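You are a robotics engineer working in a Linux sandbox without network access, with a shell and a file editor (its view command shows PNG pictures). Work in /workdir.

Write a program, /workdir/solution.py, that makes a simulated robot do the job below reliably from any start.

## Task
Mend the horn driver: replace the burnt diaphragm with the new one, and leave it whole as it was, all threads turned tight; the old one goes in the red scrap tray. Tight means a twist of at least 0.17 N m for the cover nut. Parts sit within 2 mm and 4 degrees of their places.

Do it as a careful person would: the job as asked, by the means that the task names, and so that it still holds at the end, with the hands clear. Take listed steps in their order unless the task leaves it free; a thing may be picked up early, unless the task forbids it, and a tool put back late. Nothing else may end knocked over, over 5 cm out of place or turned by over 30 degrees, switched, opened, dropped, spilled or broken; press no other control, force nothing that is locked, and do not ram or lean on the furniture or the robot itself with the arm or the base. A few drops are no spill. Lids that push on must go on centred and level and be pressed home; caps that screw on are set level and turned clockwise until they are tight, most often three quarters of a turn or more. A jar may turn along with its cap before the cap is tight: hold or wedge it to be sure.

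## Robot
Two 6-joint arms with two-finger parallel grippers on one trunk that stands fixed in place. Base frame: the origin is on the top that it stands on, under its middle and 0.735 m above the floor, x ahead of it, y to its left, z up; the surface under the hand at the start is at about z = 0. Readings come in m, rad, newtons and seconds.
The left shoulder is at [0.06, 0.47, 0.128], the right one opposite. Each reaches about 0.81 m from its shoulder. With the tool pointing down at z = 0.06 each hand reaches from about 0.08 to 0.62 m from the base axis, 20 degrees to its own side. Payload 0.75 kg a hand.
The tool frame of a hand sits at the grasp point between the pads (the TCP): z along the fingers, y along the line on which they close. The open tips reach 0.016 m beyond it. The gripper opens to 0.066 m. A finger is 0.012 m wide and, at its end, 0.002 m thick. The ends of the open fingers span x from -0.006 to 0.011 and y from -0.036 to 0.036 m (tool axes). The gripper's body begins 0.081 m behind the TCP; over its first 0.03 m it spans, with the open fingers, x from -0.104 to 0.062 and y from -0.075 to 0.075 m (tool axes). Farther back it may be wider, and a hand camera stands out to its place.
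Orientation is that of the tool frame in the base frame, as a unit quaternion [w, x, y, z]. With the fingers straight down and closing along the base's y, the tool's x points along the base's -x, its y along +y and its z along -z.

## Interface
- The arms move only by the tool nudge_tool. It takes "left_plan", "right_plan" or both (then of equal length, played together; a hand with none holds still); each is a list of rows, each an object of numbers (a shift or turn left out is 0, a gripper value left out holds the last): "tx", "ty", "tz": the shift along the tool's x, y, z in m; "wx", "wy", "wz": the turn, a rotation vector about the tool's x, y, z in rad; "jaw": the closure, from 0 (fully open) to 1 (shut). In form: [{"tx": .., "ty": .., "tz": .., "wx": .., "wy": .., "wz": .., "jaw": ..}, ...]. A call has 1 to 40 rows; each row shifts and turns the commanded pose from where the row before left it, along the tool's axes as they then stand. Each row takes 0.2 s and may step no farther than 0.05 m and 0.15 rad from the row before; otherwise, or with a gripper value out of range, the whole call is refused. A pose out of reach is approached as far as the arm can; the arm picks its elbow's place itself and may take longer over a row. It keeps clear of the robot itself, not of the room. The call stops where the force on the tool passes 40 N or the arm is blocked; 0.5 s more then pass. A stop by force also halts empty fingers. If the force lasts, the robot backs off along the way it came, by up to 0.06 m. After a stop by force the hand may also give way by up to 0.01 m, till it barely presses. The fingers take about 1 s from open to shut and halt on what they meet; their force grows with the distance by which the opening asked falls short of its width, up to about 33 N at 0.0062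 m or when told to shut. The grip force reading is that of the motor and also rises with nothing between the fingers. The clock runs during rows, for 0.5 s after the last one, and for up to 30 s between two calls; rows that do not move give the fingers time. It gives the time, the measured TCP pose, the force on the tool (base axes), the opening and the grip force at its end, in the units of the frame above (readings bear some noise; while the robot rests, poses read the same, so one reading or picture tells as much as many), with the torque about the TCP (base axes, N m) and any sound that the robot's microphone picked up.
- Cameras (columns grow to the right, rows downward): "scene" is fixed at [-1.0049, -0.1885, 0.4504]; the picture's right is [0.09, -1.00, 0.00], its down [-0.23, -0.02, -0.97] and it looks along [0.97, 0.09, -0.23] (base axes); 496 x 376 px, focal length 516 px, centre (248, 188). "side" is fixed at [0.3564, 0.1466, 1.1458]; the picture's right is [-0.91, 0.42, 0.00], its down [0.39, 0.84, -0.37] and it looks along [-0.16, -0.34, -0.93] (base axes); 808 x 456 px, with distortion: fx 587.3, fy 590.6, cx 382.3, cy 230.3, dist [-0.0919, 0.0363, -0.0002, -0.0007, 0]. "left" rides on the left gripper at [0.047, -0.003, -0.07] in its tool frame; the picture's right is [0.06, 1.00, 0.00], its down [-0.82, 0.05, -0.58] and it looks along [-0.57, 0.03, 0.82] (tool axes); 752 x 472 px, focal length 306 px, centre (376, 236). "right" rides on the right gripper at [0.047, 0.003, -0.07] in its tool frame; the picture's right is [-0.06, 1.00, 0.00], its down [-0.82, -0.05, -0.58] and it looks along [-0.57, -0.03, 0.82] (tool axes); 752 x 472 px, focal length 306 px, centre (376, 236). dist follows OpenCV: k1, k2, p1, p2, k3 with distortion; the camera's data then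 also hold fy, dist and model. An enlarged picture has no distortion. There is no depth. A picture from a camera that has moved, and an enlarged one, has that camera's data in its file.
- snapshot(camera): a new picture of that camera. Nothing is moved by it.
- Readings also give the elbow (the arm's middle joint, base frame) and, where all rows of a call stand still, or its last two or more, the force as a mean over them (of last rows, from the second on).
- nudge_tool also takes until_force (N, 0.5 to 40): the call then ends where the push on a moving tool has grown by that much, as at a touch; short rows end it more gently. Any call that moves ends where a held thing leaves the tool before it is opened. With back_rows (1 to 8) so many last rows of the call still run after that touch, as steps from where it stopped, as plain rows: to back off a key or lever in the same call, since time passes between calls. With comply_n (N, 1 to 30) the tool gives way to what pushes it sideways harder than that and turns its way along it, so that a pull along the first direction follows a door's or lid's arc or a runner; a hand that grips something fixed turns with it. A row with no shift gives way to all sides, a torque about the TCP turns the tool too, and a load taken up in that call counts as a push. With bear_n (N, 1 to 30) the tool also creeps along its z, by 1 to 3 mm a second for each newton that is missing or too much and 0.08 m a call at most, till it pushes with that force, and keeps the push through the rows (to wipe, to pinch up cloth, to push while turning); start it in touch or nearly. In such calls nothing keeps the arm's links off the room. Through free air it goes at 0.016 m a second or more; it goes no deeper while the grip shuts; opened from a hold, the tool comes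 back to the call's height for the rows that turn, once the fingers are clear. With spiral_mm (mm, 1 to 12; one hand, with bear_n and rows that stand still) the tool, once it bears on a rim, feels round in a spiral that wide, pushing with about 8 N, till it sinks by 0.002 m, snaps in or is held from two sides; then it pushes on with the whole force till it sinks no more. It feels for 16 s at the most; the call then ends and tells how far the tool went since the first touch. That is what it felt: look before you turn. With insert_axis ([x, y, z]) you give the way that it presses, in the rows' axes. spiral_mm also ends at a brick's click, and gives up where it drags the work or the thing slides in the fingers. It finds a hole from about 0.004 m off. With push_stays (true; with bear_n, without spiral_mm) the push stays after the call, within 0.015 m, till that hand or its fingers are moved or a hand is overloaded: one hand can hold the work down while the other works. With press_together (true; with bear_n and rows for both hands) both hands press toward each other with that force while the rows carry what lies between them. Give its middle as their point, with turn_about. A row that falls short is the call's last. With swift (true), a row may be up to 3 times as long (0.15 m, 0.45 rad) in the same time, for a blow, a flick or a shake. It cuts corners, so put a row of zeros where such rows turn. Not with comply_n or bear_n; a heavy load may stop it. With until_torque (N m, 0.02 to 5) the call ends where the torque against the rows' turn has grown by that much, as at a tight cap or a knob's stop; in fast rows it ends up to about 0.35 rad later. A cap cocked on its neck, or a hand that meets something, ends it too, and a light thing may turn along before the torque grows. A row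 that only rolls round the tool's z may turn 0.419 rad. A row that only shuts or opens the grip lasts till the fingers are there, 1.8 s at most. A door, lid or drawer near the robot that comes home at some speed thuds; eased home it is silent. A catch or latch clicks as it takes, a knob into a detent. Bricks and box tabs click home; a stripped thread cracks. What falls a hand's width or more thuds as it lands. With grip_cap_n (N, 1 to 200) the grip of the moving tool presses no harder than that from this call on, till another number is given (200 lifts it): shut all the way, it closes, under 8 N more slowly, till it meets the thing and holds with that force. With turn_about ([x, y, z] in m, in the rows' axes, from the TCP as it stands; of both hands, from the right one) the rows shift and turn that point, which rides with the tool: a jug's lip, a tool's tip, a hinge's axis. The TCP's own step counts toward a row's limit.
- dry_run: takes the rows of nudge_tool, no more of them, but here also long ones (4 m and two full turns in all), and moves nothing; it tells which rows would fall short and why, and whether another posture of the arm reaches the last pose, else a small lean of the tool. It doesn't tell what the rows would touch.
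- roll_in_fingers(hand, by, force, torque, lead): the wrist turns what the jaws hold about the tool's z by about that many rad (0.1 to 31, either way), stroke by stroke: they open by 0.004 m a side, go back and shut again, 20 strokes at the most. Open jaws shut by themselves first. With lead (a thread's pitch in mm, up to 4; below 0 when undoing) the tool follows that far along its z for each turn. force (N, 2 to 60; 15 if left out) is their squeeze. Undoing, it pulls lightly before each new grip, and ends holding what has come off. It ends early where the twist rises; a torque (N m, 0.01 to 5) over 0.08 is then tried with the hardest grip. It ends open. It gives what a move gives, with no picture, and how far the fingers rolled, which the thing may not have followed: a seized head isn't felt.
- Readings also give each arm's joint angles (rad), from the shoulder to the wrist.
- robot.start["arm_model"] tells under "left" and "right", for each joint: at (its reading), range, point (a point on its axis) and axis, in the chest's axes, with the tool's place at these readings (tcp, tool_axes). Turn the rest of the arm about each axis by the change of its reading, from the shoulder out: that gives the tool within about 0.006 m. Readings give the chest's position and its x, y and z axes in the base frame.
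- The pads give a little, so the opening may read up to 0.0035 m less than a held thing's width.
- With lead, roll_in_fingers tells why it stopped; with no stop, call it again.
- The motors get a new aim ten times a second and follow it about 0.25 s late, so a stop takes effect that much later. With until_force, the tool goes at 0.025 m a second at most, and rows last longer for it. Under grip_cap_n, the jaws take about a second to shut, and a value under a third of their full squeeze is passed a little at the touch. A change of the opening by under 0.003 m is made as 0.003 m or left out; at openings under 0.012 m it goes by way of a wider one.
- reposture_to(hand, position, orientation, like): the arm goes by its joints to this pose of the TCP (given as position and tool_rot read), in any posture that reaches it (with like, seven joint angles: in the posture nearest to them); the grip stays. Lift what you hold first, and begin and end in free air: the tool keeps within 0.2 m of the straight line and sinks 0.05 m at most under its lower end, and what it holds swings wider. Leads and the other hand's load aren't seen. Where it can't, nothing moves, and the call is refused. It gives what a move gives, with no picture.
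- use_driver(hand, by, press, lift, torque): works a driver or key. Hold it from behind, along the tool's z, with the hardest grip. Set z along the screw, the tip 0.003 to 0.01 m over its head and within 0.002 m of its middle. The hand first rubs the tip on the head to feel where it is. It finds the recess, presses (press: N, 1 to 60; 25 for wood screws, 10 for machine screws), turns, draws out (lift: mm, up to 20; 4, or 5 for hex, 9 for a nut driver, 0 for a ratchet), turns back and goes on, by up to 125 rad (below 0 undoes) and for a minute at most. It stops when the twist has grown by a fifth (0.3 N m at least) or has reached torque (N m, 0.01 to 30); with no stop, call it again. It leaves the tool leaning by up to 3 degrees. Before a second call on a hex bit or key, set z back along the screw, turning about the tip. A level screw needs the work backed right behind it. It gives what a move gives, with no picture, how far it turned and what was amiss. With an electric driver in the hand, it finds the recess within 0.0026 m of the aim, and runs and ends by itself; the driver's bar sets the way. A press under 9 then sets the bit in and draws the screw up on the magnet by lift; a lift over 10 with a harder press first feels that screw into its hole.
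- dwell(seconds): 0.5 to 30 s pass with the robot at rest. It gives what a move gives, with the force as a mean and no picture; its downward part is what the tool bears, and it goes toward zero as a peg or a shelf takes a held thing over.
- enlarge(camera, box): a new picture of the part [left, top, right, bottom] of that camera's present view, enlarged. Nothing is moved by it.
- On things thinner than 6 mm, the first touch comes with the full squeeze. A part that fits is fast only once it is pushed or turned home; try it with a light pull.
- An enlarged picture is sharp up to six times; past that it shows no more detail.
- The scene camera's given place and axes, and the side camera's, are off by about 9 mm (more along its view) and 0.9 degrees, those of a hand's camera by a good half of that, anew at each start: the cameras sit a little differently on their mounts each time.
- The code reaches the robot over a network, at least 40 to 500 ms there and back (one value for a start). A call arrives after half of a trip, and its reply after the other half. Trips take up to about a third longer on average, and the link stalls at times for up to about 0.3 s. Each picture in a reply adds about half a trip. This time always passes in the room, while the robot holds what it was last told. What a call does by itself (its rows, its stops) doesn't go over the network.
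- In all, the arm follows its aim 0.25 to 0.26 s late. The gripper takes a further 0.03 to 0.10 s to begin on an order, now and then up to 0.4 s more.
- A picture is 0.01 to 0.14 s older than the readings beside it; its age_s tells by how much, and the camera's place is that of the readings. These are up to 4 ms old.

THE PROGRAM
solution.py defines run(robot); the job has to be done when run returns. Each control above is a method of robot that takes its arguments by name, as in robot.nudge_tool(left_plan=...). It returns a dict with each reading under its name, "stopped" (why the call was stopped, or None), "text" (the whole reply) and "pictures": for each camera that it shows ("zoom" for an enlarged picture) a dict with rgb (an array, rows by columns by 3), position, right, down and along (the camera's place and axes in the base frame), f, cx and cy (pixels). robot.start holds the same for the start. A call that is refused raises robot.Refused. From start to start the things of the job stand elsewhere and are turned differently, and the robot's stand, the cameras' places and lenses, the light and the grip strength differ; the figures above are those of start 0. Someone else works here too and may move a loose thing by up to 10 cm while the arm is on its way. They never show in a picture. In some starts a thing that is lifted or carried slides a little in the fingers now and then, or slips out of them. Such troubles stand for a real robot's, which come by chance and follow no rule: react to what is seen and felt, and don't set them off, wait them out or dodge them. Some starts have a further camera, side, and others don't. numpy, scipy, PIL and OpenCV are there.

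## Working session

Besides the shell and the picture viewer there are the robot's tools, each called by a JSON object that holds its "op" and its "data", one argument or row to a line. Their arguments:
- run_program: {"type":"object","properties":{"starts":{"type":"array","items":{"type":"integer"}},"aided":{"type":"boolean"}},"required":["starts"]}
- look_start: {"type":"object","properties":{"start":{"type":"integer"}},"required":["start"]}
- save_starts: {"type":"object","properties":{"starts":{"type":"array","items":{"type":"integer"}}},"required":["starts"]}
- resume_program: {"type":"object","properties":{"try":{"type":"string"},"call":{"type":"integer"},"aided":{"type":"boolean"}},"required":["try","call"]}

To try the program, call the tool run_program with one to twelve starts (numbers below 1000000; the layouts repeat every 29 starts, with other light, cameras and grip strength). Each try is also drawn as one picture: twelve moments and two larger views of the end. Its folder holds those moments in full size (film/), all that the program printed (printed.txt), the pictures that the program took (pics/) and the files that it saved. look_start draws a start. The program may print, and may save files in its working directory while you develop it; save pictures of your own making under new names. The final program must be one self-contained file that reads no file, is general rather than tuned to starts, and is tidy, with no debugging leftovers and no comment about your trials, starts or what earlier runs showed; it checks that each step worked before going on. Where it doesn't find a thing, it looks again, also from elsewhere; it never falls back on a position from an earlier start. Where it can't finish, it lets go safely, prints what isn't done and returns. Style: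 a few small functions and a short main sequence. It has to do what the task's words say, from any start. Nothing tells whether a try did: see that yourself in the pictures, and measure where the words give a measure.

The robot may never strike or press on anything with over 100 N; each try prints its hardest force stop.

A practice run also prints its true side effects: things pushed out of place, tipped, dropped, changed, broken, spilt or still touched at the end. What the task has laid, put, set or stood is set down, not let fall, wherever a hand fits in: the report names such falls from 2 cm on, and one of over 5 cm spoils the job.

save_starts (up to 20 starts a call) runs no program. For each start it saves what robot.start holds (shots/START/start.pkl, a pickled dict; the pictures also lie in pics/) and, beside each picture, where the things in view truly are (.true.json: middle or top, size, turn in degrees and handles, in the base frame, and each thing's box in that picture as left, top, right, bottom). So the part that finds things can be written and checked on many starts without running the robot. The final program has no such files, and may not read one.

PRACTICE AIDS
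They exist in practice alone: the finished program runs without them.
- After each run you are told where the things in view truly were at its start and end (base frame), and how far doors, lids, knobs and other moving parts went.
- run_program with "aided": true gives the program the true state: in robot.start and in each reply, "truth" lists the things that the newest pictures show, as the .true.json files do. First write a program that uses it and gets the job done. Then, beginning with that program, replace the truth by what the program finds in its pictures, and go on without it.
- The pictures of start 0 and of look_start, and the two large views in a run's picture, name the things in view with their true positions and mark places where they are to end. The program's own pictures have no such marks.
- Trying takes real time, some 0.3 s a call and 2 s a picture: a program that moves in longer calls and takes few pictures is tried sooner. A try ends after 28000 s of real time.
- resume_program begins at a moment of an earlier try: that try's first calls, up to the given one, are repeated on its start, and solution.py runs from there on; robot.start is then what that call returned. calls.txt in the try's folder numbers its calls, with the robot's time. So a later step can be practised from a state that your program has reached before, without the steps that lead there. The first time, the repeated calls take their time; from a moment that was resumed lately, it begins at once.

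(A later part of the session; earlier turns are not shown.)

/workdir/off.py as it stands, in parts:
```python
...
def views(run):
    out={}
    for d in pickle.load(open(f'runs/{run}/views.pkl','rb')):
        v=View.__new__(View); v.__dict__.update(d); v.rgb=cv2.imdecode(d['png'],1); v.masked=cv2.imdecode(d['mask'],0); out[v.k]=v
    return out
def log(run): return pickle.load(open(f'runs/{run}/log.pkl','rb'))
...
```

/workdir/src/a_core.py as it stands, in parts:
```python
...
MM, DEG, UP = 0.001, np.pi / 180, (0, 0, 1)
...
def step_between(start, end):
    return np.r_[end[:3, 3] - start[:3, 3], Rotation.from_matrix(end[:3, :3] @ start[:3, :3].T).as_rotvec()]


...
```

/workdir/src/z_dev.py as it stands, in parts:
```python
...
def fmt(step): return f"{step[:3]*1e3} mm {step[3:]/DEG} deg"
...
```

View /workdir/v/a.png

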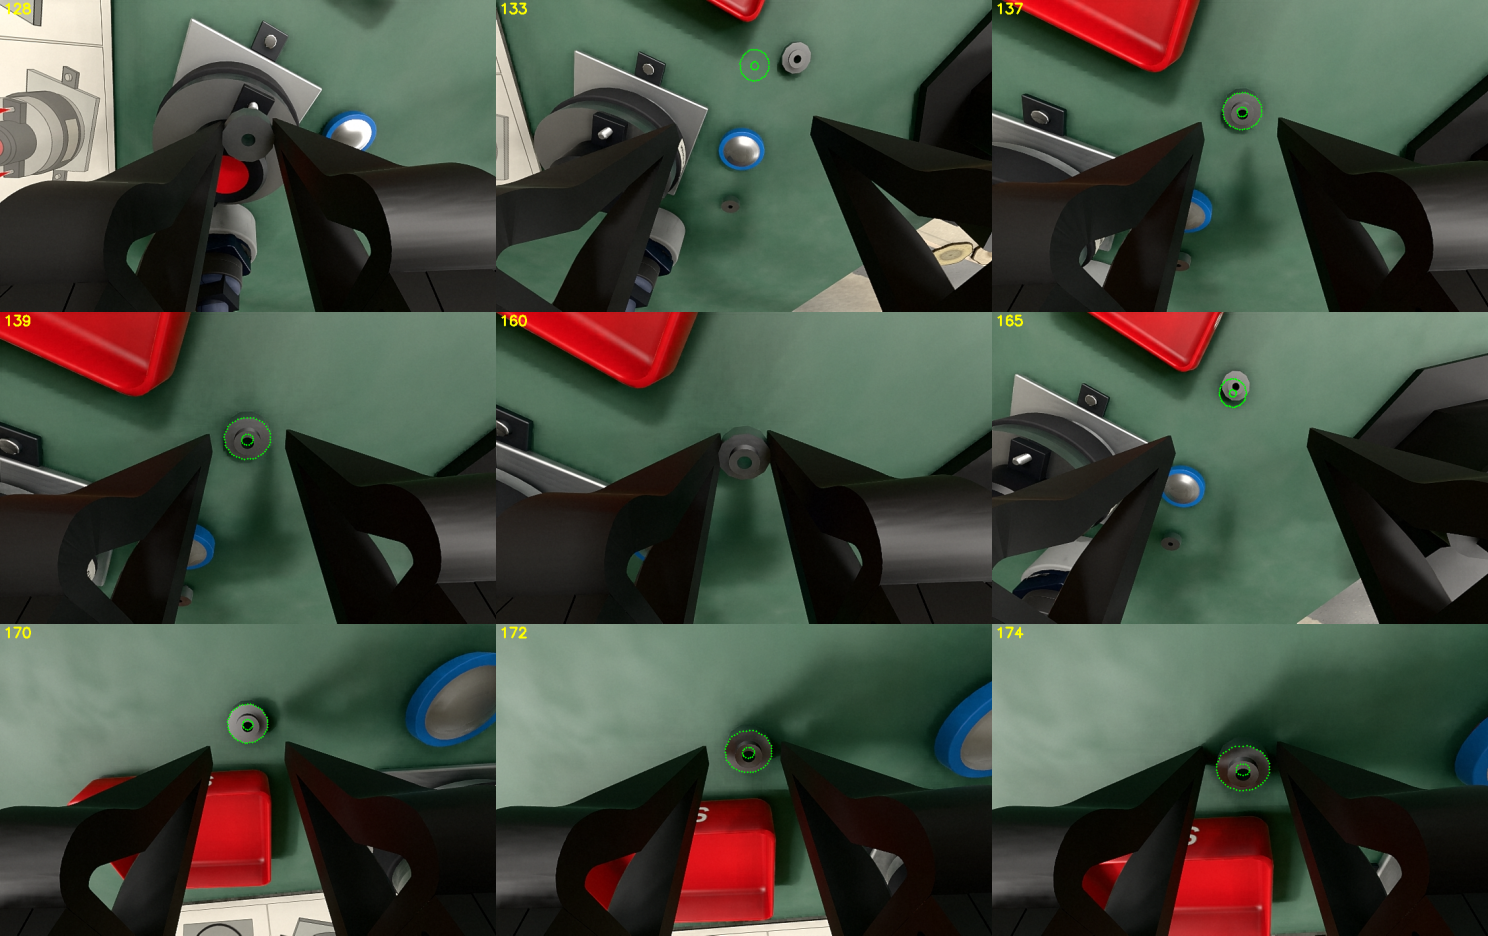

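```bash
cd /workdir && sed -i 's/if not l.startswith((.left., .right., .chest., .time_s.))/if not l.startswith(("left", "right", "chest", "time_s", "stops so far", "stopped in"))/' src/z_dev.py; cat > /tmp/sl.py <<'E'
exec(open('off.py').read())
import sys
for run in sys.argv[1:]:
    L=log(run); V=views(run); print('---',run)
    # truth of the held thing relative to the camera between consecutive pictures while the jaws stay shut
    prev=None
    for k,(n,kw,r) in enumerate(L):
        if n=='nudge_tool':
            if any('jaw' in x for x in kw['right_plan']): prev=None; gk=k
            if r['stopped']: print(k,'STOP',r['stopped'][:70],'gap',r['right_finger_gap'],'t',r['time_s'],'since grip',round(r['time_s']-L[gk][2]['time_s'],1),'z',r['right_position'][2],'rows',len(kw['right_plan']))
        if k in V:
            fs=[(m,n,f) for n,f,m,w in V[k].fits if w=='check_grasp']
            if fs:
                m,nm,f=max(fs,key=lambda x:x[0]); g=V[k].mount@f
                if prev is not None:
                    d=step_between(prev,g)
                    if norm(d[:3])>0.0012 or norm(d[3:5])>3*DEG: print(k,nm,round(m,2),'slide',fmt(d),'gap',V[k].gap)
                prev=g
E
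python3 /tmp/sl.py 021_start{31,41,52,63,85,96,107}; python3 /tmp/sl.py 021_start74 | grep -v NUT; sed -n '/===== 3/,$p' runs/021_start107/trace.txt | grep -v "^ *File\|^ *[~^]" | cut -c1-170 | sed 's/ err .*//' | head -24
```

```text
--- 021_start31
490 NUT 0.85 slide [-2.17 -0.06  2.11] mm [-0.35  1.93  8.98] deg gap 0.0222
--- 021_start41
--- 021_start52
--- 021_start63
--- 021_start85
--- 021_start96
--- 021_start107
71 STOP stopped in row 4 (right hand): the held thing left the tool; the comma gap 0.0 t 200.4 since grip 4.9 z 0.1118 rows 4
186 STOP stopped in row 1 (right hand): the held thing left the tool; the comma gap 0.024 t 463.2 since grip 5.9 z 0.1242 rows 11
191 STOP stopped in row 4 (right hand): the force on the tool changed by as muc gap 0.0 t 471.5 since grip 14.2 z 0.0137 rows 5
--- 021_start74
130 STOP stopped in row 6 (right hand): the held thing left the tool; the comma gap 0.0 t 428.0 since grip 10.9 z 0.1274 rows 6
142 STOP stopped in row 1 (right hand): the force on the tool passed its limit  gap 0.0302 t 447.1 since grip 0.0 z 0.0159 rows 1
162 STOP stopped in row 1 (right hand): the held thing left the tool; the comma gap 0.0 t 478.8 since grip 7.7 z 0.0529 rows 4
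330 STOP stopped in row 5 (right hand): the held thing left the tool; the comma gap 0.0 t 758.4 since grip 5.8 z 0.1212 rows 5
===== 3 take off the cover real 630 cpu 49
175 travel  t 450.4 [140.12 -59.38 125.78] yaw 136 F [1.2, 7.6, 0.6] gap 0.066
    176 sees COVER 15 0.68 [-0.32  0.06  0.72] mm [ 0.59  0.47 -0.07] deg at [139.62 -60.19  60.72]
    178 sees COVER 5 0.67 [ 0.37 -0.33  0.04] mm [-0.73 -0.71  0.1 ] deg at [139.99 -60.52  60.75]
    181 sees COVER 4 0.73 [-0.1   0.04 -0.3 ] mm [0.05 0.29 0.07] deg at [139.88 -60.47  60.46]
181 reach_for cover t 455.4 [139.72 -60.65  86.29] yaw 136 F [-0.6, -3.3, -2.1] gap 0.066
182 grip cover t 457.3 [140.52 -60.25  86.79] yaw 136 F [0.7, -0.3, -0.2] gap 0.0571
    184 check_grasp COVER 4 0.74 [0.8  0.08 0.56] mm [ 0.27 -0.23  0.07] deg at [139.92 -59.29  77.13]
    184 check_grasp COVER 12 0.16 [-8.12  9.17 -1.05] mm [ 1.06  0.07 -2.12] deg at [131.   -50.2   75.52]
    184 check_grasp COVER 12 0.74 [0.71 0.17 0.46] mm [-10.81 -11.59   0.21] deg at [139.83 -59.2   77.03]
    184 check_grasp COVER 12 0.74 [0.79 0.11 0.55] mm [-5.21 -5.94  0.13] deg at [139.91 -59.26  77.12]
    184 check_grasp COVER 12 0.74 [0.8  0.08 0.56] mm [ 0.28 -0.23  0.06] deg at [139.93 -59.29  77.13]
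    184 check_grasp COVER 12 0.77 [0.82 0.05 0.56] mm [ 5.71  5.43 -0.01] deg at [139.95 -59.32  77.13]
    184 check_grasp COVER 12 0.8 [0.84 0.03 0.57] mm [11.19 11.13 -0.08] deg at [139.96 -59.34  77.13]
    184 check_grasp COVER 12 0.24 [ 4.44 -2.11  2.35] mm [4.27 1.35 1.13] deg at [143.56 -61.48  78.91]
  ! 186 stopped in row 1 (right hand): the held thing left the tool; the commanded pose is now the measured one ['stopped in row 1 (right hand): the held thing left the t
186 travel RAISED Trouble('the hand met something') t 463.2 [138.22 -58.03 128.29] yaw 136 F [0.2, 2.4, -2.5] gap 0.024
Traceback (most recent call last):
```

View /workdir/runs/021_start107/film.png

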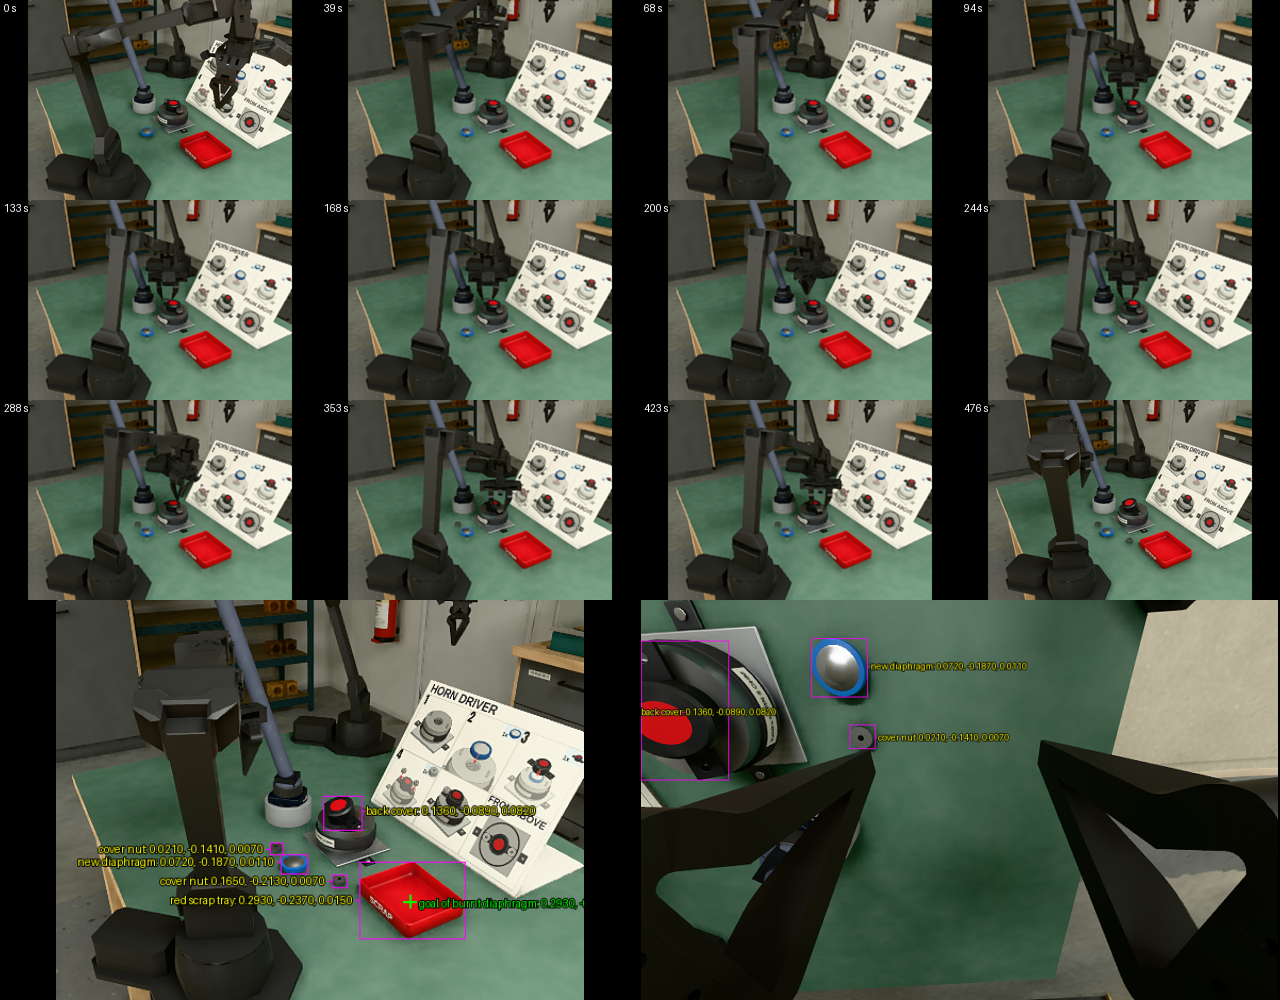

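```bash
cd /workdir && grep -h " find \|RAISED" runs/021_start*/trace.txt | awk '$1>45' | cut -c1-110 | head -30; python3 - <<'E'
exec(open('off.py').read())
for s in (31,41,52,63,74,85,96,107):
    L=log(f'021_start{s}'); last={}; out=[]
    for k,(n,kw,r) in enumerate(L):
        for t in r.get('truth') or []:
            if t['name'] in ('new diaphragm','red scrap tray','leaflet') and t.get('centre'):
                c=np.array(t['centre']); p=last.get(t['name'])
                if p is not None and norm(c-p)>0.008 and c[2]<p[2]+0.003 and abs(c[2]-p[2])<0.003 and c[2]<0.14 and (t['name']!='new diaphragm' or c[2]<0.013): out.append((k,t['name'],p.tolist(),c.tolist()))
                last[t['name']]=c
    print(s,out)
V=views('021_start74')
for k in sorted(V):
    if 322<=k<=345: print(k,[(t['name'][:9],t.get('centre'),t.get('tilt')) for t in (V[k].truth or []) if 'dia' in t['name'] or 'back' in t['name']])
V=views('021_start107')
for k in sorted(V):
    if 70<=k<=80 or k>183: print(k,[(t['name'][:9],t.get('centre'),t.get('tilt')) for t in (V[k].truth or []) if 'nut' in t['name'] or 'back' in t['name']])
print([t for t in V[184].truth])
E
```

```text
===== 0 find the parts real 0 cpu 1
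71 unscrew RAISED Slipped('the part slipped out') t 200.4 [106.86 -28.4  116.87] yaw -14 F [0.4, 0.9, -0.4] ga
186 travel RAISED Trouble('the hand met something') t 463.2 [138.22 -58.03 128.29] yaw 136 F [0.2, 2.4, -2.5] 
190 set_down RAISED Slipped('the cover slipped out') t 469.5 [ -38.58 -220.83   33.59] yaw 136 F [0.6, 0.5, 2.
===== 0 find the parts real 0 cpu 0
200 find scrap tray t 485.6 [ 368.77 -249.19  178.39] yaw 166 F [-4.4, -3.6, -1.8] gap 0.048 err [ 2.47  6.61 
===== 0 find the parts real 0 cpu 1
230 find cover t 522.6 [ -78.24 -166.98  179.65] yaw -45 F [1.7, -4.7, -1.7] gap 0.0657 err [-2.84  3.32  1.85
===== 0 find the parts real 0 cpu 0
160 find cover t 481.7 [  71.51 -100.65  179.02] yaw 14 F [0.2, -3.4, -1.5] gap 0.0658 err [  1.21 -12.75  -1.
===== 0 find the parts real 0 cpu 0
156 find cover t 480.5 [ 150.87 -164.13  181.14] yaw 16 F [2.6, 6.0, 2.2] gap 0.0659 err [-1.13  0.07  0.14] m
===== 0 find the parts real 0 cpu 0
130 travel RAISED Slipped('the part slipped out') t 428.0 [ 168.71 -207.09  128.65] yaw 164 F [1.3, 3.8, 1.2] 
133 find second nut t 431.3 [ 168.51 -207.39  128.75] yaw 164 F [0.9, 2.4, 0.6] gap 0.0656 err [1.11 1.71 1.25
142 grip RAISED Slipped('the second nut is not between the fingers') t 447.1 [ 170.51 -259.39   17.15] yaw 167
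162 set_down RAISED Slipped('the part slipped out') t 478.8 [ 171.41 -259.69   54.15] yaw 171 F [-0.6, -2.0, -
165 find second nut t 482.6 [ 171.11 -259.99  126.25] yaw 171 F [0.0, -0.9, -2.3] gap 0.0659 err [1.11 1.71 1.
330 travel RAISED Slipped('the part slipped out') t 758.4 [  21.74 -137.28  123.13] yaw -55 F [-0.6, 0.9, 0.6]
330 lower_onto RAISED Slipped('the part slipped out') t 758.4 [  21.74 -137.28  123.13] yaw -55 F [-0.6, 0.9, 
526 lower_onto RAISED Slipped('the second nut sits askew in the fingers') t 1113.5 [ 191.51 -102.9   105.17] y
555 lower_onto RAISED Slipped('the second nut sits askew in the fingers') t 1163.1 [ 182.12 -104.45  108.11] y
583 lower_onto RAISED Slipped('the second nut sits askew in the fingers') t 1210.8 [ 184.28 -103.57  113.9 ] y
608 lower_onto RAISED Slipped('the second nut sits askew in the fingers') t 1256.9 [ 189.49 -103.85  106.38] y
633 lower_onto RAISED Slipped('the second nut sits askew in the fingers') t 1300.9 [ 183.18 -103.01  108.87] y
660 lower_onto RAISED Slipped('the second nut sits askew in the fingers') t 1347.3 [ 193.97 -103.67  105.62] y
===== 0 find the parts real 0 cpu 0
===== 0 find the parts real 0 cpu 1
31 []
41 []
52 []
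63 []
74 []
85 []
96 []
107 []
326 []
329 []
333 []
336 []
338 []
343 []
74 [('back cove', [0.145, -0.074, 0.073], 0), ('cover nut', [0.114, -0.043, 0.078], 0), ('cover nut', [0.176, -0.105, 0.072], 0)]
77 [('back cove', [0.145, -0.074, 0.073], 0), ('cover nut', [0.114, -0.043, 0.078], 0), ('cover nut', [0.176, -0.105, 0.072], 0)]
80 [('back cove', [0.145, -0.074, 0.073], 0), ('cover nut', [0.114, -0.043, 0.078], 0), ('cover nut', [0.176, -0.105, 0.072], 0)]
184 [('back cove', [0.145, -0.073, 0.09], 0), ('cover nut', [0.021, -0.141, 0.007], 0), ('cover nut', [0.165, -0.213, 0.007], 0)]
190 [('back cove', [0.136, -0.089, 0.082], 21), ('cover nut', [0.021, -0.141, 0.007], 0), ('cover nut', [0.165, -0.213, 0.007], 0)]
[{'name': 'new diaphragm', 'centre': [0.072, -0.187, 0.011], 'size': [0.05, 0.05, 0.022], 'yaw': 132.0, 'tilt': 0, 'foot_top_z': [0.0, 0.023]}, {'name': 'back cover', 'centre': [0.145, -0.073, 0.09], 'size': [0.108, 0.058, 0.026], 'yaw': -45.0, 'tilt': 0, 'foot_top_z': [0.076, 0.103]}, {'name': 'cover nut', 'centre': [0.021, -0.141, 0.007], 'size': [0.025, 0.025, 0.013], 'yaw': -92.0, 'tilt': 0, 'foot_top_z': [0.0, 0.013]}, {'name': 'cover nut', 'centre': [0.165, -0.213, 0.007], 'size': [0.025, 0.025, 0.013], 'yaw': 9.0, 'tilt': 0, 'foot_top_z': [0.0, 0.013]}, {'name': 'red scrap tray', 'top': [0.293, -0.237, 0.004], 'size': [0.128, 0.108], 'yaw': -45.0}, {'name': 'red scrap tray', 'centre': [0.293, -0.237, 0.015], 'size': [0.14, 0.12, 0.03], 'yaw': -45.0, 'tilt': 0, 'foot_top_z': [0.0, 0.03]}, {'name': 'leaflet', 'centre': [0.38, 0.04, 0.133], 'size': [0.42, 0.193, 0.265], 'yaw': -43.0, 'tilt': 0, 'foot_top_z': [0.0, 0.265]}]
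```

```bash
cd /workdir && ls && wc -l src/*.py && cat mk.sh && cat src/a_core.py
```

```text
V.pkl
V2.pkl
ba.py
body.py
devlib.py
drv.pkl
drv0.py
fing.pkl
fing0.py
fing1.py
fit0.py
jl.py
lag.py
mk.sh
mont.py
off.py
old
pics
runs
shots
solution.py
src
start0
v
  365 src/a_core.py
  161 src/b_hand.py
  250 src/c_bench.py
  334 src/d_job.py
    7 src/t7.py
   12 src/t8.py
    9 src/t9.py
   80 src/z_dev.py
 1218 total
#!/bin/bash
cd /workdir/src; cat a_core.py b_hand.py $(ls [c-y]_*.py 2>/dev/null) z_dev.py $1 > ../solution.py; python3 -c "import ast;ast.parse(open('../solution.py').read())"
"""Mend a horn driver with the right hand: swap the burnt diaphragm for the new one.

The arm's readings are off by millimetres and degrees, so edge models of the fingers, the driver
and its parts are fitted to the hand camera's pictures, and the hand is steered by those fits.
Poses are 4 x 4 matrices in the base frame, lengths are in metres and angles in radians.
"""
from collections import namedtuple
from contextlib import suppress
from functools import cached_property, partial
from itertools import chain

import cv2
import numpy as np
from numpy.linalg import inv, norm
from scipy.ndimage import distance_transform_edt
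from scipy.spatial.transform import Rotation

MM, DEG, UP = 0.001, np.pi / 180, (0, 0, 1)


class Trouble(Exception):
    """A step did not work, and trying again did not help."""


class Slipped(Trouble):
    """A part is not, or not squarely, where it should be: in the fingers or where they put it."""


# ---------------------------------------------------------------- geometry

def pose(place=(0, 0, 0), turn=(0, 0, 0)):
    result = np.eye(4)
    result[:3, :3], result[:3, 3] = Rotation.from_rotvec(turn).as_matrix(), place
    return result


def yawed(place, yaw):
    return pose(place, (0, 0, yaw))


def hand_down(place, yaw):
    """The tool pointing straight down, its camera looking the way of yaw."""
    return yawed(place, yaw) @ pose(turn=(0, np.pi, 0))


def yaw_of(frame):
    return np.arctan2(-frame[0, 1], frame[1, 1])


def bearing(vector):
    return np.arctan2(vector[1], vector[0])


def wrap(angle):
    return (angle + np.pi) % (2 * np.pi) - np.pi


def moved(frame, step):
    """The frame shifted by step[:3] and turned about its origin by step[3:], in the outer axes."""
    result = pose(turn=step[3:]) @ frame
    result[:3, 3] = frame[:3, 3] + step[:3]
    return result


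def raised(frame, height):
    return pose((0, 0, height)) @ frame


def step_between(start, end):
    return np.r_[end[:3, 3] - start[:3, 3], Rotation.from_matrix(end[:3, :3] @ start[:3, :3].T).as_rotvec()]


def offset(frame, place):
    """How far the frame lies beside the place and how far above it."""
    return norm((frame - place)[:2, 3]), (frame - place)[2, 3]


def tilt(frame):
    return np.arccos(min(frame[2, 2], 1))


def carried(frame, points):
    return np.asarray(points) @ frame[:3, :3].T + frame[:3, 3]


def spread(flat, up, lean, yaw):
    """Standard deviations of a pose: level and upright in mm, lean and yaw in degrees."""
    return np.array([flat * MM, flat * MM, up * MM, lean * DEG, lean * DEG, yaw * DEG])


def grid(flat, up, pitch):
    """Shifts of up to flat to the sides and up to up in height, the latter twice as far apart."""
    sides, heights = [np.arange(-(size // step), size // step + 1) * step
                      for size, step in ((flat, pitch), (up, 2 * pitch))]
    return np.stack(np.meshgrid(sides, sides, heights), -1).reshape(-1, 3)


def turns(axis, reach, pitch):
    return np.outer(np.arange(-reach, reach + 1, pitch) * DEG, axis)


# ---------------------------------------------------------------- shapes, measured in mm

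# edges: rows of a point and its tangent; solids: upright cylinders (x, y, radius, foot, top)
Shape = namedtuple("Shape", "edges solids")


def rim(radius, z, x=0, count=48):
    angles = (np.arange(count) + 0.5) * 2 * np.pi / count
    cos, sin = np.cos(angles), np.sin(angles)
    return np.c_[x + radius * cos, radius * sin, z + 0 * cos, -sin, cos, 0 * cos]


def line(start, end, count):
    start, way = np.array(start), np.subtract(end, start)
    shares = (np.arange(count)[:, None] + 0.5) / count
    return np.c_[start + shares * way, np.tile(way / norm(way), (count, 1))]


def polygon(radius, z, count):
    corners = rim(radius, z, count=count)[:, :3]
    return np.vstack([line(start, end, 4) for start, end in zip(corners, np.roll(corners, 1, 0))])


def mirrored(*edges):
    """These edges with their mirror images in x and in y."""
    return np.vstack([edge * ((x, y, 1) * 2) for edge in edges for x in (1, -1) for y in (1, -1)])


def shape(edges, solids=()):
    return Shape(np.vstack(edges) * MM, np.reshape(solids, (-1, 5)) * MM)


def placed(model, frame):
    """The shape standing upright at this frame."""
    feet = carried(frame, model.solids[:, [0, 1, 3]])
    return Shape(np.c_[carried(frame, model.edges[:, :3]), model.edges[:, 3:] @ frame[:3, :3].T],
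                 np.c_[feet[:, :2], model.solids[:, 2], feet[:, 2], model.solids[:, 4] + frame[2, 3]])


def joined(*models):
    return Shape(*map(np.vstack, zip(*models)))


def finger_shape(gap):
    y = gap / MM / 2 - 0.1
    edges = np.vstack([line((6.7, y, 16), (0.1, y, 16.1), 10),
                       line((-2.3, y + 0.2, 14.1), (-19.43, y + 4.99, -33), 24),
                       line((8.64, y + 2.11, 14.8), (13.17, y + 12.25, -8), 20)])
    return shape([edges, edges * ((1, -1, 1) * 2)])


def finger_hull(gap, side):
    corners = [(8.4, 0, 16), (8.4, 1.6, 16), (-1.6, 0, 16), (-27, 7, -54), (-19, 50, -54), (20, 40, -43),
               (16.5, 20, -25)]
    return (np.array(corners) * MM + (0, gap / 2, 0)) * (1, side, 1)


def hand_underside(gap):
    """Points all over the lower face of the fingers, the camera and the gripper's body, in the tool frame."""
    steps = [((-2, 9), gap / MM / 2 + 2, 16), ((-10, 13), gap / MM / 2 + 12, -8), ((-17, 17), gap / MM / 2 + 20, -25),
             ((-22, 20), gap / MM / 2 + 40, -43), ((30, 66), 22, -62), ((-40, 40), 75, -81), ((-104, 62), 45, -81)]
    return np.array([(x, y, z) for ends, half, z in steps
                     for x in np.linspace(*ends, 2 + (ends[1] - ends[0]) // 20)
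                     for y in (np.linspace(-half, half, 5) if z < -50 else (-half, half))]) * MM


BODY = shape([rim(56.04, 60, count=96), rim(60, 21.2, count=60), rim(2, 73.9, 44, 8), rim(2, 73.9, -44, 8),
              rim(4.8, 6.8, 80, 8), rim(4.8, 6.8, -80, 8),
              mirrored(line((67.7, 16, 4.8), (67.7, 58, 4.8), 10), line((0, 61.8, 4.8), (64, 61.8, 4.8), 13),
                       line((89.9, 0, 3.4), (89.9, 10, 3.4), 2), line((70, 12.1, 3.4), (88, 12.1, 3.4), 4))],
             [(0, 0, 59.5, 22, 43), (0, 0, 55.8, 5, 60), (0, 0, 91, 0, 3.4)])
COVER = shape([rim(25.96, 26), rim(16.04, 26.4), rim(3.95, 6, 44, 12), rim(3.95, 6, -44, 12),
               mirrored(line((31, 10.9, 6), (53, 10.9, 6), 8), line((54, 0, 5.8), (54, 9, 5.8), 3))],
              [(0, 0, 29, 0, 23), (0, 0, 25.8, 0, 26)] + [(x, 0, 12, 0, 5.9) for x in (-45, -34, 34, 45)])
NUT = shape([rim(3.17, 13, count=16), polygon(12.55, 13, 12)], [(0, 0, 13, 0, 13)])
DIAPHRAGM = shape([rim(25, 15.1), rim(20, 15.75)], [(0, 0, 25, 7, 15.2), (0, 0, 12, 15, 21)])
TRAY = shape([mirrored(line((69, 0, 30), (69, 48, 30), 12), line((0, 59, 30), (58, 59, 30), 14))],
             [(x, y, 40, 0, 30) for x in (-38, 0, 38) for y in (-27, 27)])
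STAND = shape([np.zeros((0, 6))], [(0, 0, 50, 0, 60), (0, 0, 33, 0, 110), (-25, 0, 30, 0, 170), (-60, 0, 40, 0, 400)])

# where the parts belong on the driver
HALF_TURN = yawed((0, 0, 0), np.pi)
DIAPHRAGM_SEAT, COVER_SEAT = pose((0, 0, 53 * MM)), pose((0, 0, 60 * MM))
NUT_SEATS = [turn @ pose((-44 * MM, 0, 66 * MM)) for turn in (np.eye(4), HALF_TURN)]
DRIVER = joined(BODY, placed(COVER, COVER_SEAT), *[placed(NUT, seat) for seat in NUT_SEATS])


def is_red(red, green, blue):
    return red > 1.3 * np.maximum(green, blue)


def is_blue(red, green, blue):
    return (blue > 1.4 * red) & (blue > 1.1 * green)


def is_brown(red, green, blue):
    return (red > 0.98 * green) & (red > blue)


def is_table(red, green, blue):
    return (green > 1.13 * red + 2) & (green > 0.95 * blue)


def is_metal(red, green, blue):
    return ~is_table(red, green, blue)


class Part:
    """A thing on the bench, painted in a colour along a ring (radius and height), and where it was last seen.

    The fingers take it across width, their ends at grip over its foot; it looks the same after a turn by period.
    """

    def __init__(self, name, model, colour, ring, period, width=0, grip=0):
        self.name, self.model, self.colour, self.paint = name, model, colour, rim(*ring, count=12)[:, :3] * MM
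        self.period, self.width, self.grip = period, width * MM, grip * MM
        self.place = self.seat = None

    @property
    def radius(self):
        return max(norm(self.model.solids[:, :2], axis=1) + self.model.solids[:, 2])

    @property
    def yaws(self):
        return turns(UP, self.period // 2, 3)

    @property
    def sits(self):
        if self.seat is None or self.place is None:
            return False
        beside, above = offset(self.place, self.seat)
        return beside < 2 * MM and abs(above) < 1.5 * MM and tilt(self.place) < 4 * DEG


# ---------------------------------------------------------------- pictures

class View:
    """A picture, with the camera's pose and a mask of what the fingers and their load hide."""

    def __init__(self, picture):
        self.rgb, self.focal = picture["rgb"], picture["f"]
        self.middle = np.array([picture["cx"], picture["cy"]]) - 0.5
        axes = np.c_[picture["right"], picture["down"], picture["along"]]
        self.camera = pose(picture["position"], Rotation.from_matrix(axes).as_rotvec())
        self.masked = np.zeros(self.rgb.shape[:2], np.uint8)

    @cached_property
    def slopes(self):
        smooth = cv2.GaussianBlur(self.rgb.astype(np.float32), (0, 0), 0.7)
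        return cv2.Sobel(smooth, -1, 1, 0) / 8, cv2.Sobel(smooth, -1, 0, 1) / 8

    @cached_property
    def grain(self):
        """Cosine and sine of twice the direction across the edge at each pixel, fading where there is none."""
        x, y = self.slopes
        xx, xy, yy = [cv2.GaussianBlur((a * b).sum(2), (0, 0), 1.5) for a, b in ((x, x), (x, y), (y, y))]
        return np.dstack([xx - yy, 2 * xy]) / (xx + yy + 30)[..., None]

    def pixels(self, points):
        local = carried(inv(self.camera), points)
        return local[..., :2] / np.maximum(local[..., 2:], MM) * self.focal + self.middle

    def mask(self, points, margin=4):
        hull = cv2.convexHull(self.pixels(points).clip(-20000, 20000).round().astype(np.int32))
        cv2.fillPoly(self.masked, [hull], 1)
        cv2.polylines(self.masked, [hull], True, 1, 2 * margin)

    def sample(self, image, pixels):
        """Which of the pixels show the bench, and the image's values there."""
        inside = ((pixels > 4) & (pixels < np.array(self.masked.shape[::-1]) - 5)).all(-1)
        columns, rows = np.moveaxis(np.where(inside[..., None], pixels, 0).round().astype(int), -1, 0)
        return inside & (self.masked[rows, columns] == 0), image[rows, columns]

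    def coloured(self, colour, points):
        """Which of the points are shown, and which are shown in this colour."""
        shown, rgb = self.sample(cv2.blur(self.rgb, (3, 3)), self.pixels(points))
        return shown, shown & colour(*np.moveaxis(rgb.astype(float), -1, 0))

    def unhidden(self, model, frame):
        """The model's edges that its own solids do not hide."""
        points = model.edges[:, :3]
        seen, rays = np.ones(len(points), bool), carried(inv(frame), self.camera[:3, 3]) - points
        for x, y, radius, foot, top in model.solids:
            offsets = points[:, :2] - (x, y)
            nearest = -(offsets * rays[:, :2]).sum(1) / (rays[:, :2] ** 2).sum(1)
            share = nearest.clip(*[((z - points[:, 2]) / rays[:, 2]).clip(0, 1) for z in (foot, top)])
            seen &= (points[:, 2] > top - 0.2 * MM) | (norm(offsets + share[:, None] * rays[:, :2], axis=1) > radius)
        return model.edges[seen]

    def project(self, edges, frame, shifts=0):
        """The edges' pixels and their normals in the picture."""
        pixels = self.pixels(carried(frame, edges[:, :3]) + shifts)
        along = self.pixels(carried(frame, edges[:, :3] + 0.1 * edges[:, 3:]) + shifts) - pixels
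        return pixels, along[..., ::-1] * (1, -1) / (norm(along, axis=-1, keepdims=True) + 1e-12)

    def outline(self, model, frame):
        """The model's edge points that can be seen, with their pixels and normals."""
        edges = self.unhidden(model, frame)
        pixels, normals = self.project(edges, frame)
        shown, _ = self.sample(self.masked, pixels)
        return edges[shown, :3], pixels[shown], normals[shown]

    def edges_near(self, pixels, normals, reach):
        """How far along each normal the likeliest edge lies, and a weight from its contrast."""
        offsets = np.arange(-2 * reach - 1, 2 * reach + 1.01, 0.5)
        tangents = normals[:, ::-1] * (1, -1)
        tracks = [(pixels + k * tangents)[:, None] + offsets[:, None] * normals[:, None] for k in (-1, 0, 1)]
        x, y = [sum(cv2.remap(slope, track.astype(np.float32), None, cv2.INTER_CUBIC) for track in tracks) / 3
                for slope in self.slopes]
        across, along = [norm(x * way[:, None, :1] + y * way[:, None, 1:], axis=2) for way in (normals, tangents)]
        before, here, after = across[:, :-2], across[:, 1:-1], across[:, 2:]
        peaks = (here > before) & (here >= after) & (here > 2 * along[:, 1:-1]) & (here > 2.5)
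        merit = peaks * np.sqrt(here) * np.exp(-0.5 * (offsets[1:-1] / reach) ** 2)
        best = np.arange(len(pixels)), merit.argmax(1)
        bend = np.minimum(before[best] - 2 * here[best] + after[best], -1e-6)
        distances = offsets[1:-1][best[1]] + peaks[best] * 0.25 * (before[best] - after[best]) / bend
        return distances, peaks[best] * np.minimum(here[best] / 15, 1)

    def search(self, model, frame, shifts, rotations=((0, 0, 0),)):
        """The pose, among these shifts and turns of the frame, whose outline lies best along edges."""
        best, best_score = frame, -np.inf
        for rotation in rotations:
            turned = moved(frame, np.r_[0, 0, 0, rotation])
            edges = self.unhidden(model, turned)
            for batch in np.array_split(shifts, len(shifts) // 2000 + 1):
                pixels, normals = self.project(edges, turned, batch[:, None])
                shown, grain = self.sample(self.grain, pixels)
                x, y = np.moveaxis(normals, -1, 0)
                scores = (shown * (grain[..., 0] * (x * x - y * y) + grain[..., 1] * 2 * x * y)).sum(1)
                if scores.max() > best_score:
                    best, best_score = moved(turned, np.r_[batch[scores.argmax()], 0, 0, 0]), scores.max()
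        return best

    def locate(self, model, guess, flat, up, sigma, rotations=((0, 0, 0),)):
        """Search within so many mm of the guess and fit the model there."""
        pitch = 2.5 * norm((guess - self.camera)[:3, 3]) / self.focal
        start = self.search(model, guess, grid(flat * MM, up * MM, pitch))
        start = self.search(model, start, grid(pitch, 0, pitch), rotations)
        return fit([self], model, start, start, sigma)


def fit(views, model, frame, prior, sigma, reaches=(4, 3, 2, 2, 1.5, 1)):
    """Draw the model onto the views' edges; give its pose and the share of its outline that matches."""
    for reach in reaches:
        matches = []
        for view in views:
            points, pixels, normals = view.outline(model, frame)
            if len(points) < 24:
                return frame, 0.0
            distances, weights = view.edges_near(pixels, normals, reach)
            matches.append((view, points, pixels + distances[:, None] * normals, normals, weights))
        weights = np.concatenate([match[-1] for match in matches])

        def misses(trial):
            return np.concatenate([((view.pixels(carried(trial, points)) - found) * normals).sum(1)
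                                   for view, points, found, normals, _ in matches])

        for _ in range(3):
            miss = misses(frame)
            slope = np.array([misses(moved(frame, 1e-6 * way)) - miss for way in np.eye(6)]) / 1e-6
            weighted = slope * weights / (1 + (2 * miss / reach) ** 2)
            pull = weighted @ miss + step_between(prior, frame) / sigma ** 2
            frame = moved(frame, -np.linalg.solve(weighted @ slope.T + np.diag(sigma ** -2.0), pull))
    return frame, np.mean((abs(miss) < 0.8) & (weights > 0))
```

```bash
cd /workdir && cat src/b_hand.py
```

```text
# ---------------------------------------------------------------- the arm

OPEN = 66 * MM
TIP = 16 * MM                                             # from the TCP to the fingers' ends
AXES = ("tx", "ty", "tz", "wx", "wy", "wz")
JOINTS = [0, 1, 3, 4, 5, 6]
SLACK = np.array([1, 11, 6, 1, 2, 2]) * 0.001             # how far each joint trails its aim as a rule
FRICTION = np.array([3, 12, 10, 4, 5, 6]) * 0.001         # and how far at most
NIMBLE = [1, 3, 4, 5]                                     # of these joints, the shoulder and the wrist's three


class Hand:
    """The right arm and its camera. Poses are true ones, as far as the last sight of the driver tells."""

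    def __init__(self, robot):
        self.robot, self.reply = robot, robot.start
        self.error, self.lag = np.zeros(6), np.zeros(6)
        self.mount = inv(self.reading) @ View(robot.start["pictures"]["right"]).camera
        self.shoulder = np.array(robot.start["arm_model"]["right"]["point"][0][:2])

    @property
    def reading(self):
        w, x, y, z = self.reply["right_tool_rot"]
        return pose(self.reply["right_position"], Rotation.from_quat([x, y, z, w]).as_rotvec())

    @property
    def pose(self):
        return moved(self.reading, self.error)

    @property
    def gap(self):
        return self.reply["right_finger_gap"]

    @property
    def twist(self):
        """The torque that holds the hand back from turning clockwise."""
        return self.reply["right_ft_torque"][2]

    def wrist(self, tool):
        """The angle of the last joint with the tool pointing down at this pose."""
        return wrap(bearing(tool[:2, 3] - self.shoulder) - yaw_of(tool))

    def jacobian(self):
        model, links, axes, points = self.robot.start["arm_model"]["right"], np.eye(4), [], []
        for joint in JOINTS:
            axis, point = np.array(model["axis"][joint]), np.array(model["point"][joint])
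            axes.append(links[:3, :3] @ axis)
            points.append(carried(links, point))
            angle = self.reply["right_joint angles"][joint] - model["at"][joint]
            links = links @ pose(point, axis * angle) @ pose(-point)
        return np.c_[np.cross(axes, carried(links, model["tcp"]) - np.array(points)), axes].T

    def play(self, rows, touching=False, **options):
        """Play rows of the tool's steps and keep count of the joints' lag; give the reason of a stop."""
        aim = self.reading
        for row in rows:
            step = [row.get(name, 0) for name in AXES]
            aim = aim @ pose(step[:3], step[3:])
        plan = [{name: float(value) for name, value in row.items()} for row in rows]
        self.reply = self.robot.nudge_tool(right_plan=plan, **options)
        self.lag = self.lag + np.linalg.solve(self.jacobian(), step_between(self.reading, aim))
        if not touching:
            self.lag = self.lag.clip(-FRICTION, FRICTION)
        if self.reply["stopped"]:
            self.lag = np.zeros(6)
        return self.reply["stopped"]

    def shift(self, step, pace=25 * MM, **options):
        """Take up the joints' slack, then shift and turn the aim by this step in the base's axes."""
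        jacobian = self.jacobian()
        slack = jacobian @ (SLACK * np.tanh(np.linalg.solve(jacobian, step) / 0.0015) - self.lag)
        count = int(np.clip(np.ceil(max(norm(step[:3]) / pace, norm(step[3:]) / 0.14)), 1, 39))
        rows, frame = [], self.reading
        for part in [slack / max(1, norm(slack[:3]) / 0.04, norm(slack[3:]) / 0.1)] + [step / count] * count:
            rows.append(dict(zip(AXES, np.r_[part[:3] @ frame[:3, :3], part[3:] @ frame[:3, :3]])))
            frame = moved(frame, part)
        return self.play(rows, **options)

    def toward(self, goal, **options):
        return self.shift(step_between(self.pose, goal), **options)

    def eased(self, goal, frame=None):
        """The step that brings the tool, or a frame riding on it, to a goal close by, letting it lean a little.

        Base and elbow stick and slip by millimetres, so only the shoulder and the wrist take part.
        """
        jacobian, frame = self.jacobian()[:, NIMBLE], self.pose if frame is None else frame
        effect = np.r_[jacobian[:3] + np.cross(jacobian[3:].T, (frame - self.pose)[:3, 3]).T, jacobian[5:]]
        return jacobian @ np.linalg.solve(effect, step_between(frame, goal)[[0, 1, 2, 5]])

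    def near(self, goal, distance, turn=1.5 * DEG):
        miss = step_between(self.pose, goal)
        return norm(miss[:3] * (1, 1, 0.7)) < distance and norm(miss[3:5]) < 2.5 * DEG and abs(miss[5]) < turn

    def go(self, goal, within=3 * MM, **options):
        """Move through free air until the hand is this near to the goal, or as near as a few tries bring it."""
        for _ in range(4):
            if self.near(goal, within):
                return
            step = self.eased(goal) if self.near(goal, 5 * MM, np.pi) else step_between(self.pose, goal)
            self.check(self.shift(step, **options))
        if norm((goal - self.pose)[:3, 3]) > 15 * MM:
            raise Trouble("the hand does not get where it should")

    def check(self, stopped):
        if stopped:
            raise Slipped("the part slipped out") if self.gap < 10 * MM else Trouble("the hand met something")

    def rise(self, height, **options):
        self.check(self.toward(raised(self.pose, height), **options))

    def crossing(self, goal):
        """The level step to above or below the goal, turning the way that the wrist allows."""
        swing = wrap(bearing(goal[:2, 3] - self.shoulder) - bearing(self.pose[:2, 3] - self.shoulder))
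        turn = swing + self.reply["right_joint angles"][6] - self.wrist(goal)
        return np.r_[(goal - self.pose)[:2, 3], 0, 0, 0, turn + wrap(yaw_of(goal) - yaw_of(self.pose) - turn)]

    def travel(self, goal, height):
        """Rise to this height, cross to above the goal and sink to it."""
        above = raised(goal, max(height - goal[2, 3], 0))
        if offset(self.pose, goal)[0] > 20 * MM or abs(self.crossing(goal)[5]) > 20 * DEG:
            if self.pose[2, 3] < above[2, 3] - 5 * MM:
                self.rise(above[2, 3] - self.pose[2, 3])
            self.check(self.shift(self.crossing(goal) + np.r_[0, 0, above[2, 3] - self.pose[2, 3], 0, 0, 0]))
            self.go(above, 8 * MM)
        self.go(goal, pace=15 * MM)

    def jaws(self, gap):
        self.play([{"jaw": 1 - min(gap / OPEN, 1)}], touching=True)

    def look(self, box=None):
        """A picture from the hand, or an enlarged part of it."""
        if box:
            view = View(self.robot.enlarge(camera="right", box=box)["pictures"]["zoom"])
        else:
            view = View(self.robot.snapshot(camera="right")["pictures"]["right"])
        view.camera = self.pose @ self.mount
        for side in (1, -1):
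            view.mask(carried(self.pose, finger_hull(self.gap, side)))
        return view

    def calibrate(self):
        """Find how the camera truly sits on the hand, from the open fingers in its pictures."""
        fingers, given, whole = finger_shape(OPEN), inv(self.mount), self.look()
        corners = whole.pixels(carried(self.pose, [(15 * MM, -50 * MM, TIP), (-20 * MM, 50 * MM, 0)]))
        views = [whole, self.look([int(side) for side in corners.ravel()])]
        for view in views:
            view.camera, view.masked[:] = np.eye(4), 0
        sigma = spread(4, 8, 0.7, 0.7)
        tool, _ = fit([whole], fingers, whole.search(fingers, given, grid(10 * MM, 18 * MM, 0.6 * MM)), given, sigma)
        tool, match = fit(views, fingers, tool, given, sigma, (3, 2, 1.5, 1))
        if match > 0.7:
            self.mount = inv(tool)
        return match > 0.7

    def correct(self, view, seen, true):
        """A fixed thing was just seen at one pose and is known to be at another: mend the hand's pose by it."""
        self.error = step_between(self.reading, true @ inv(seen) @ self.pose)
        view.camera = self.pose @ self.mount
```

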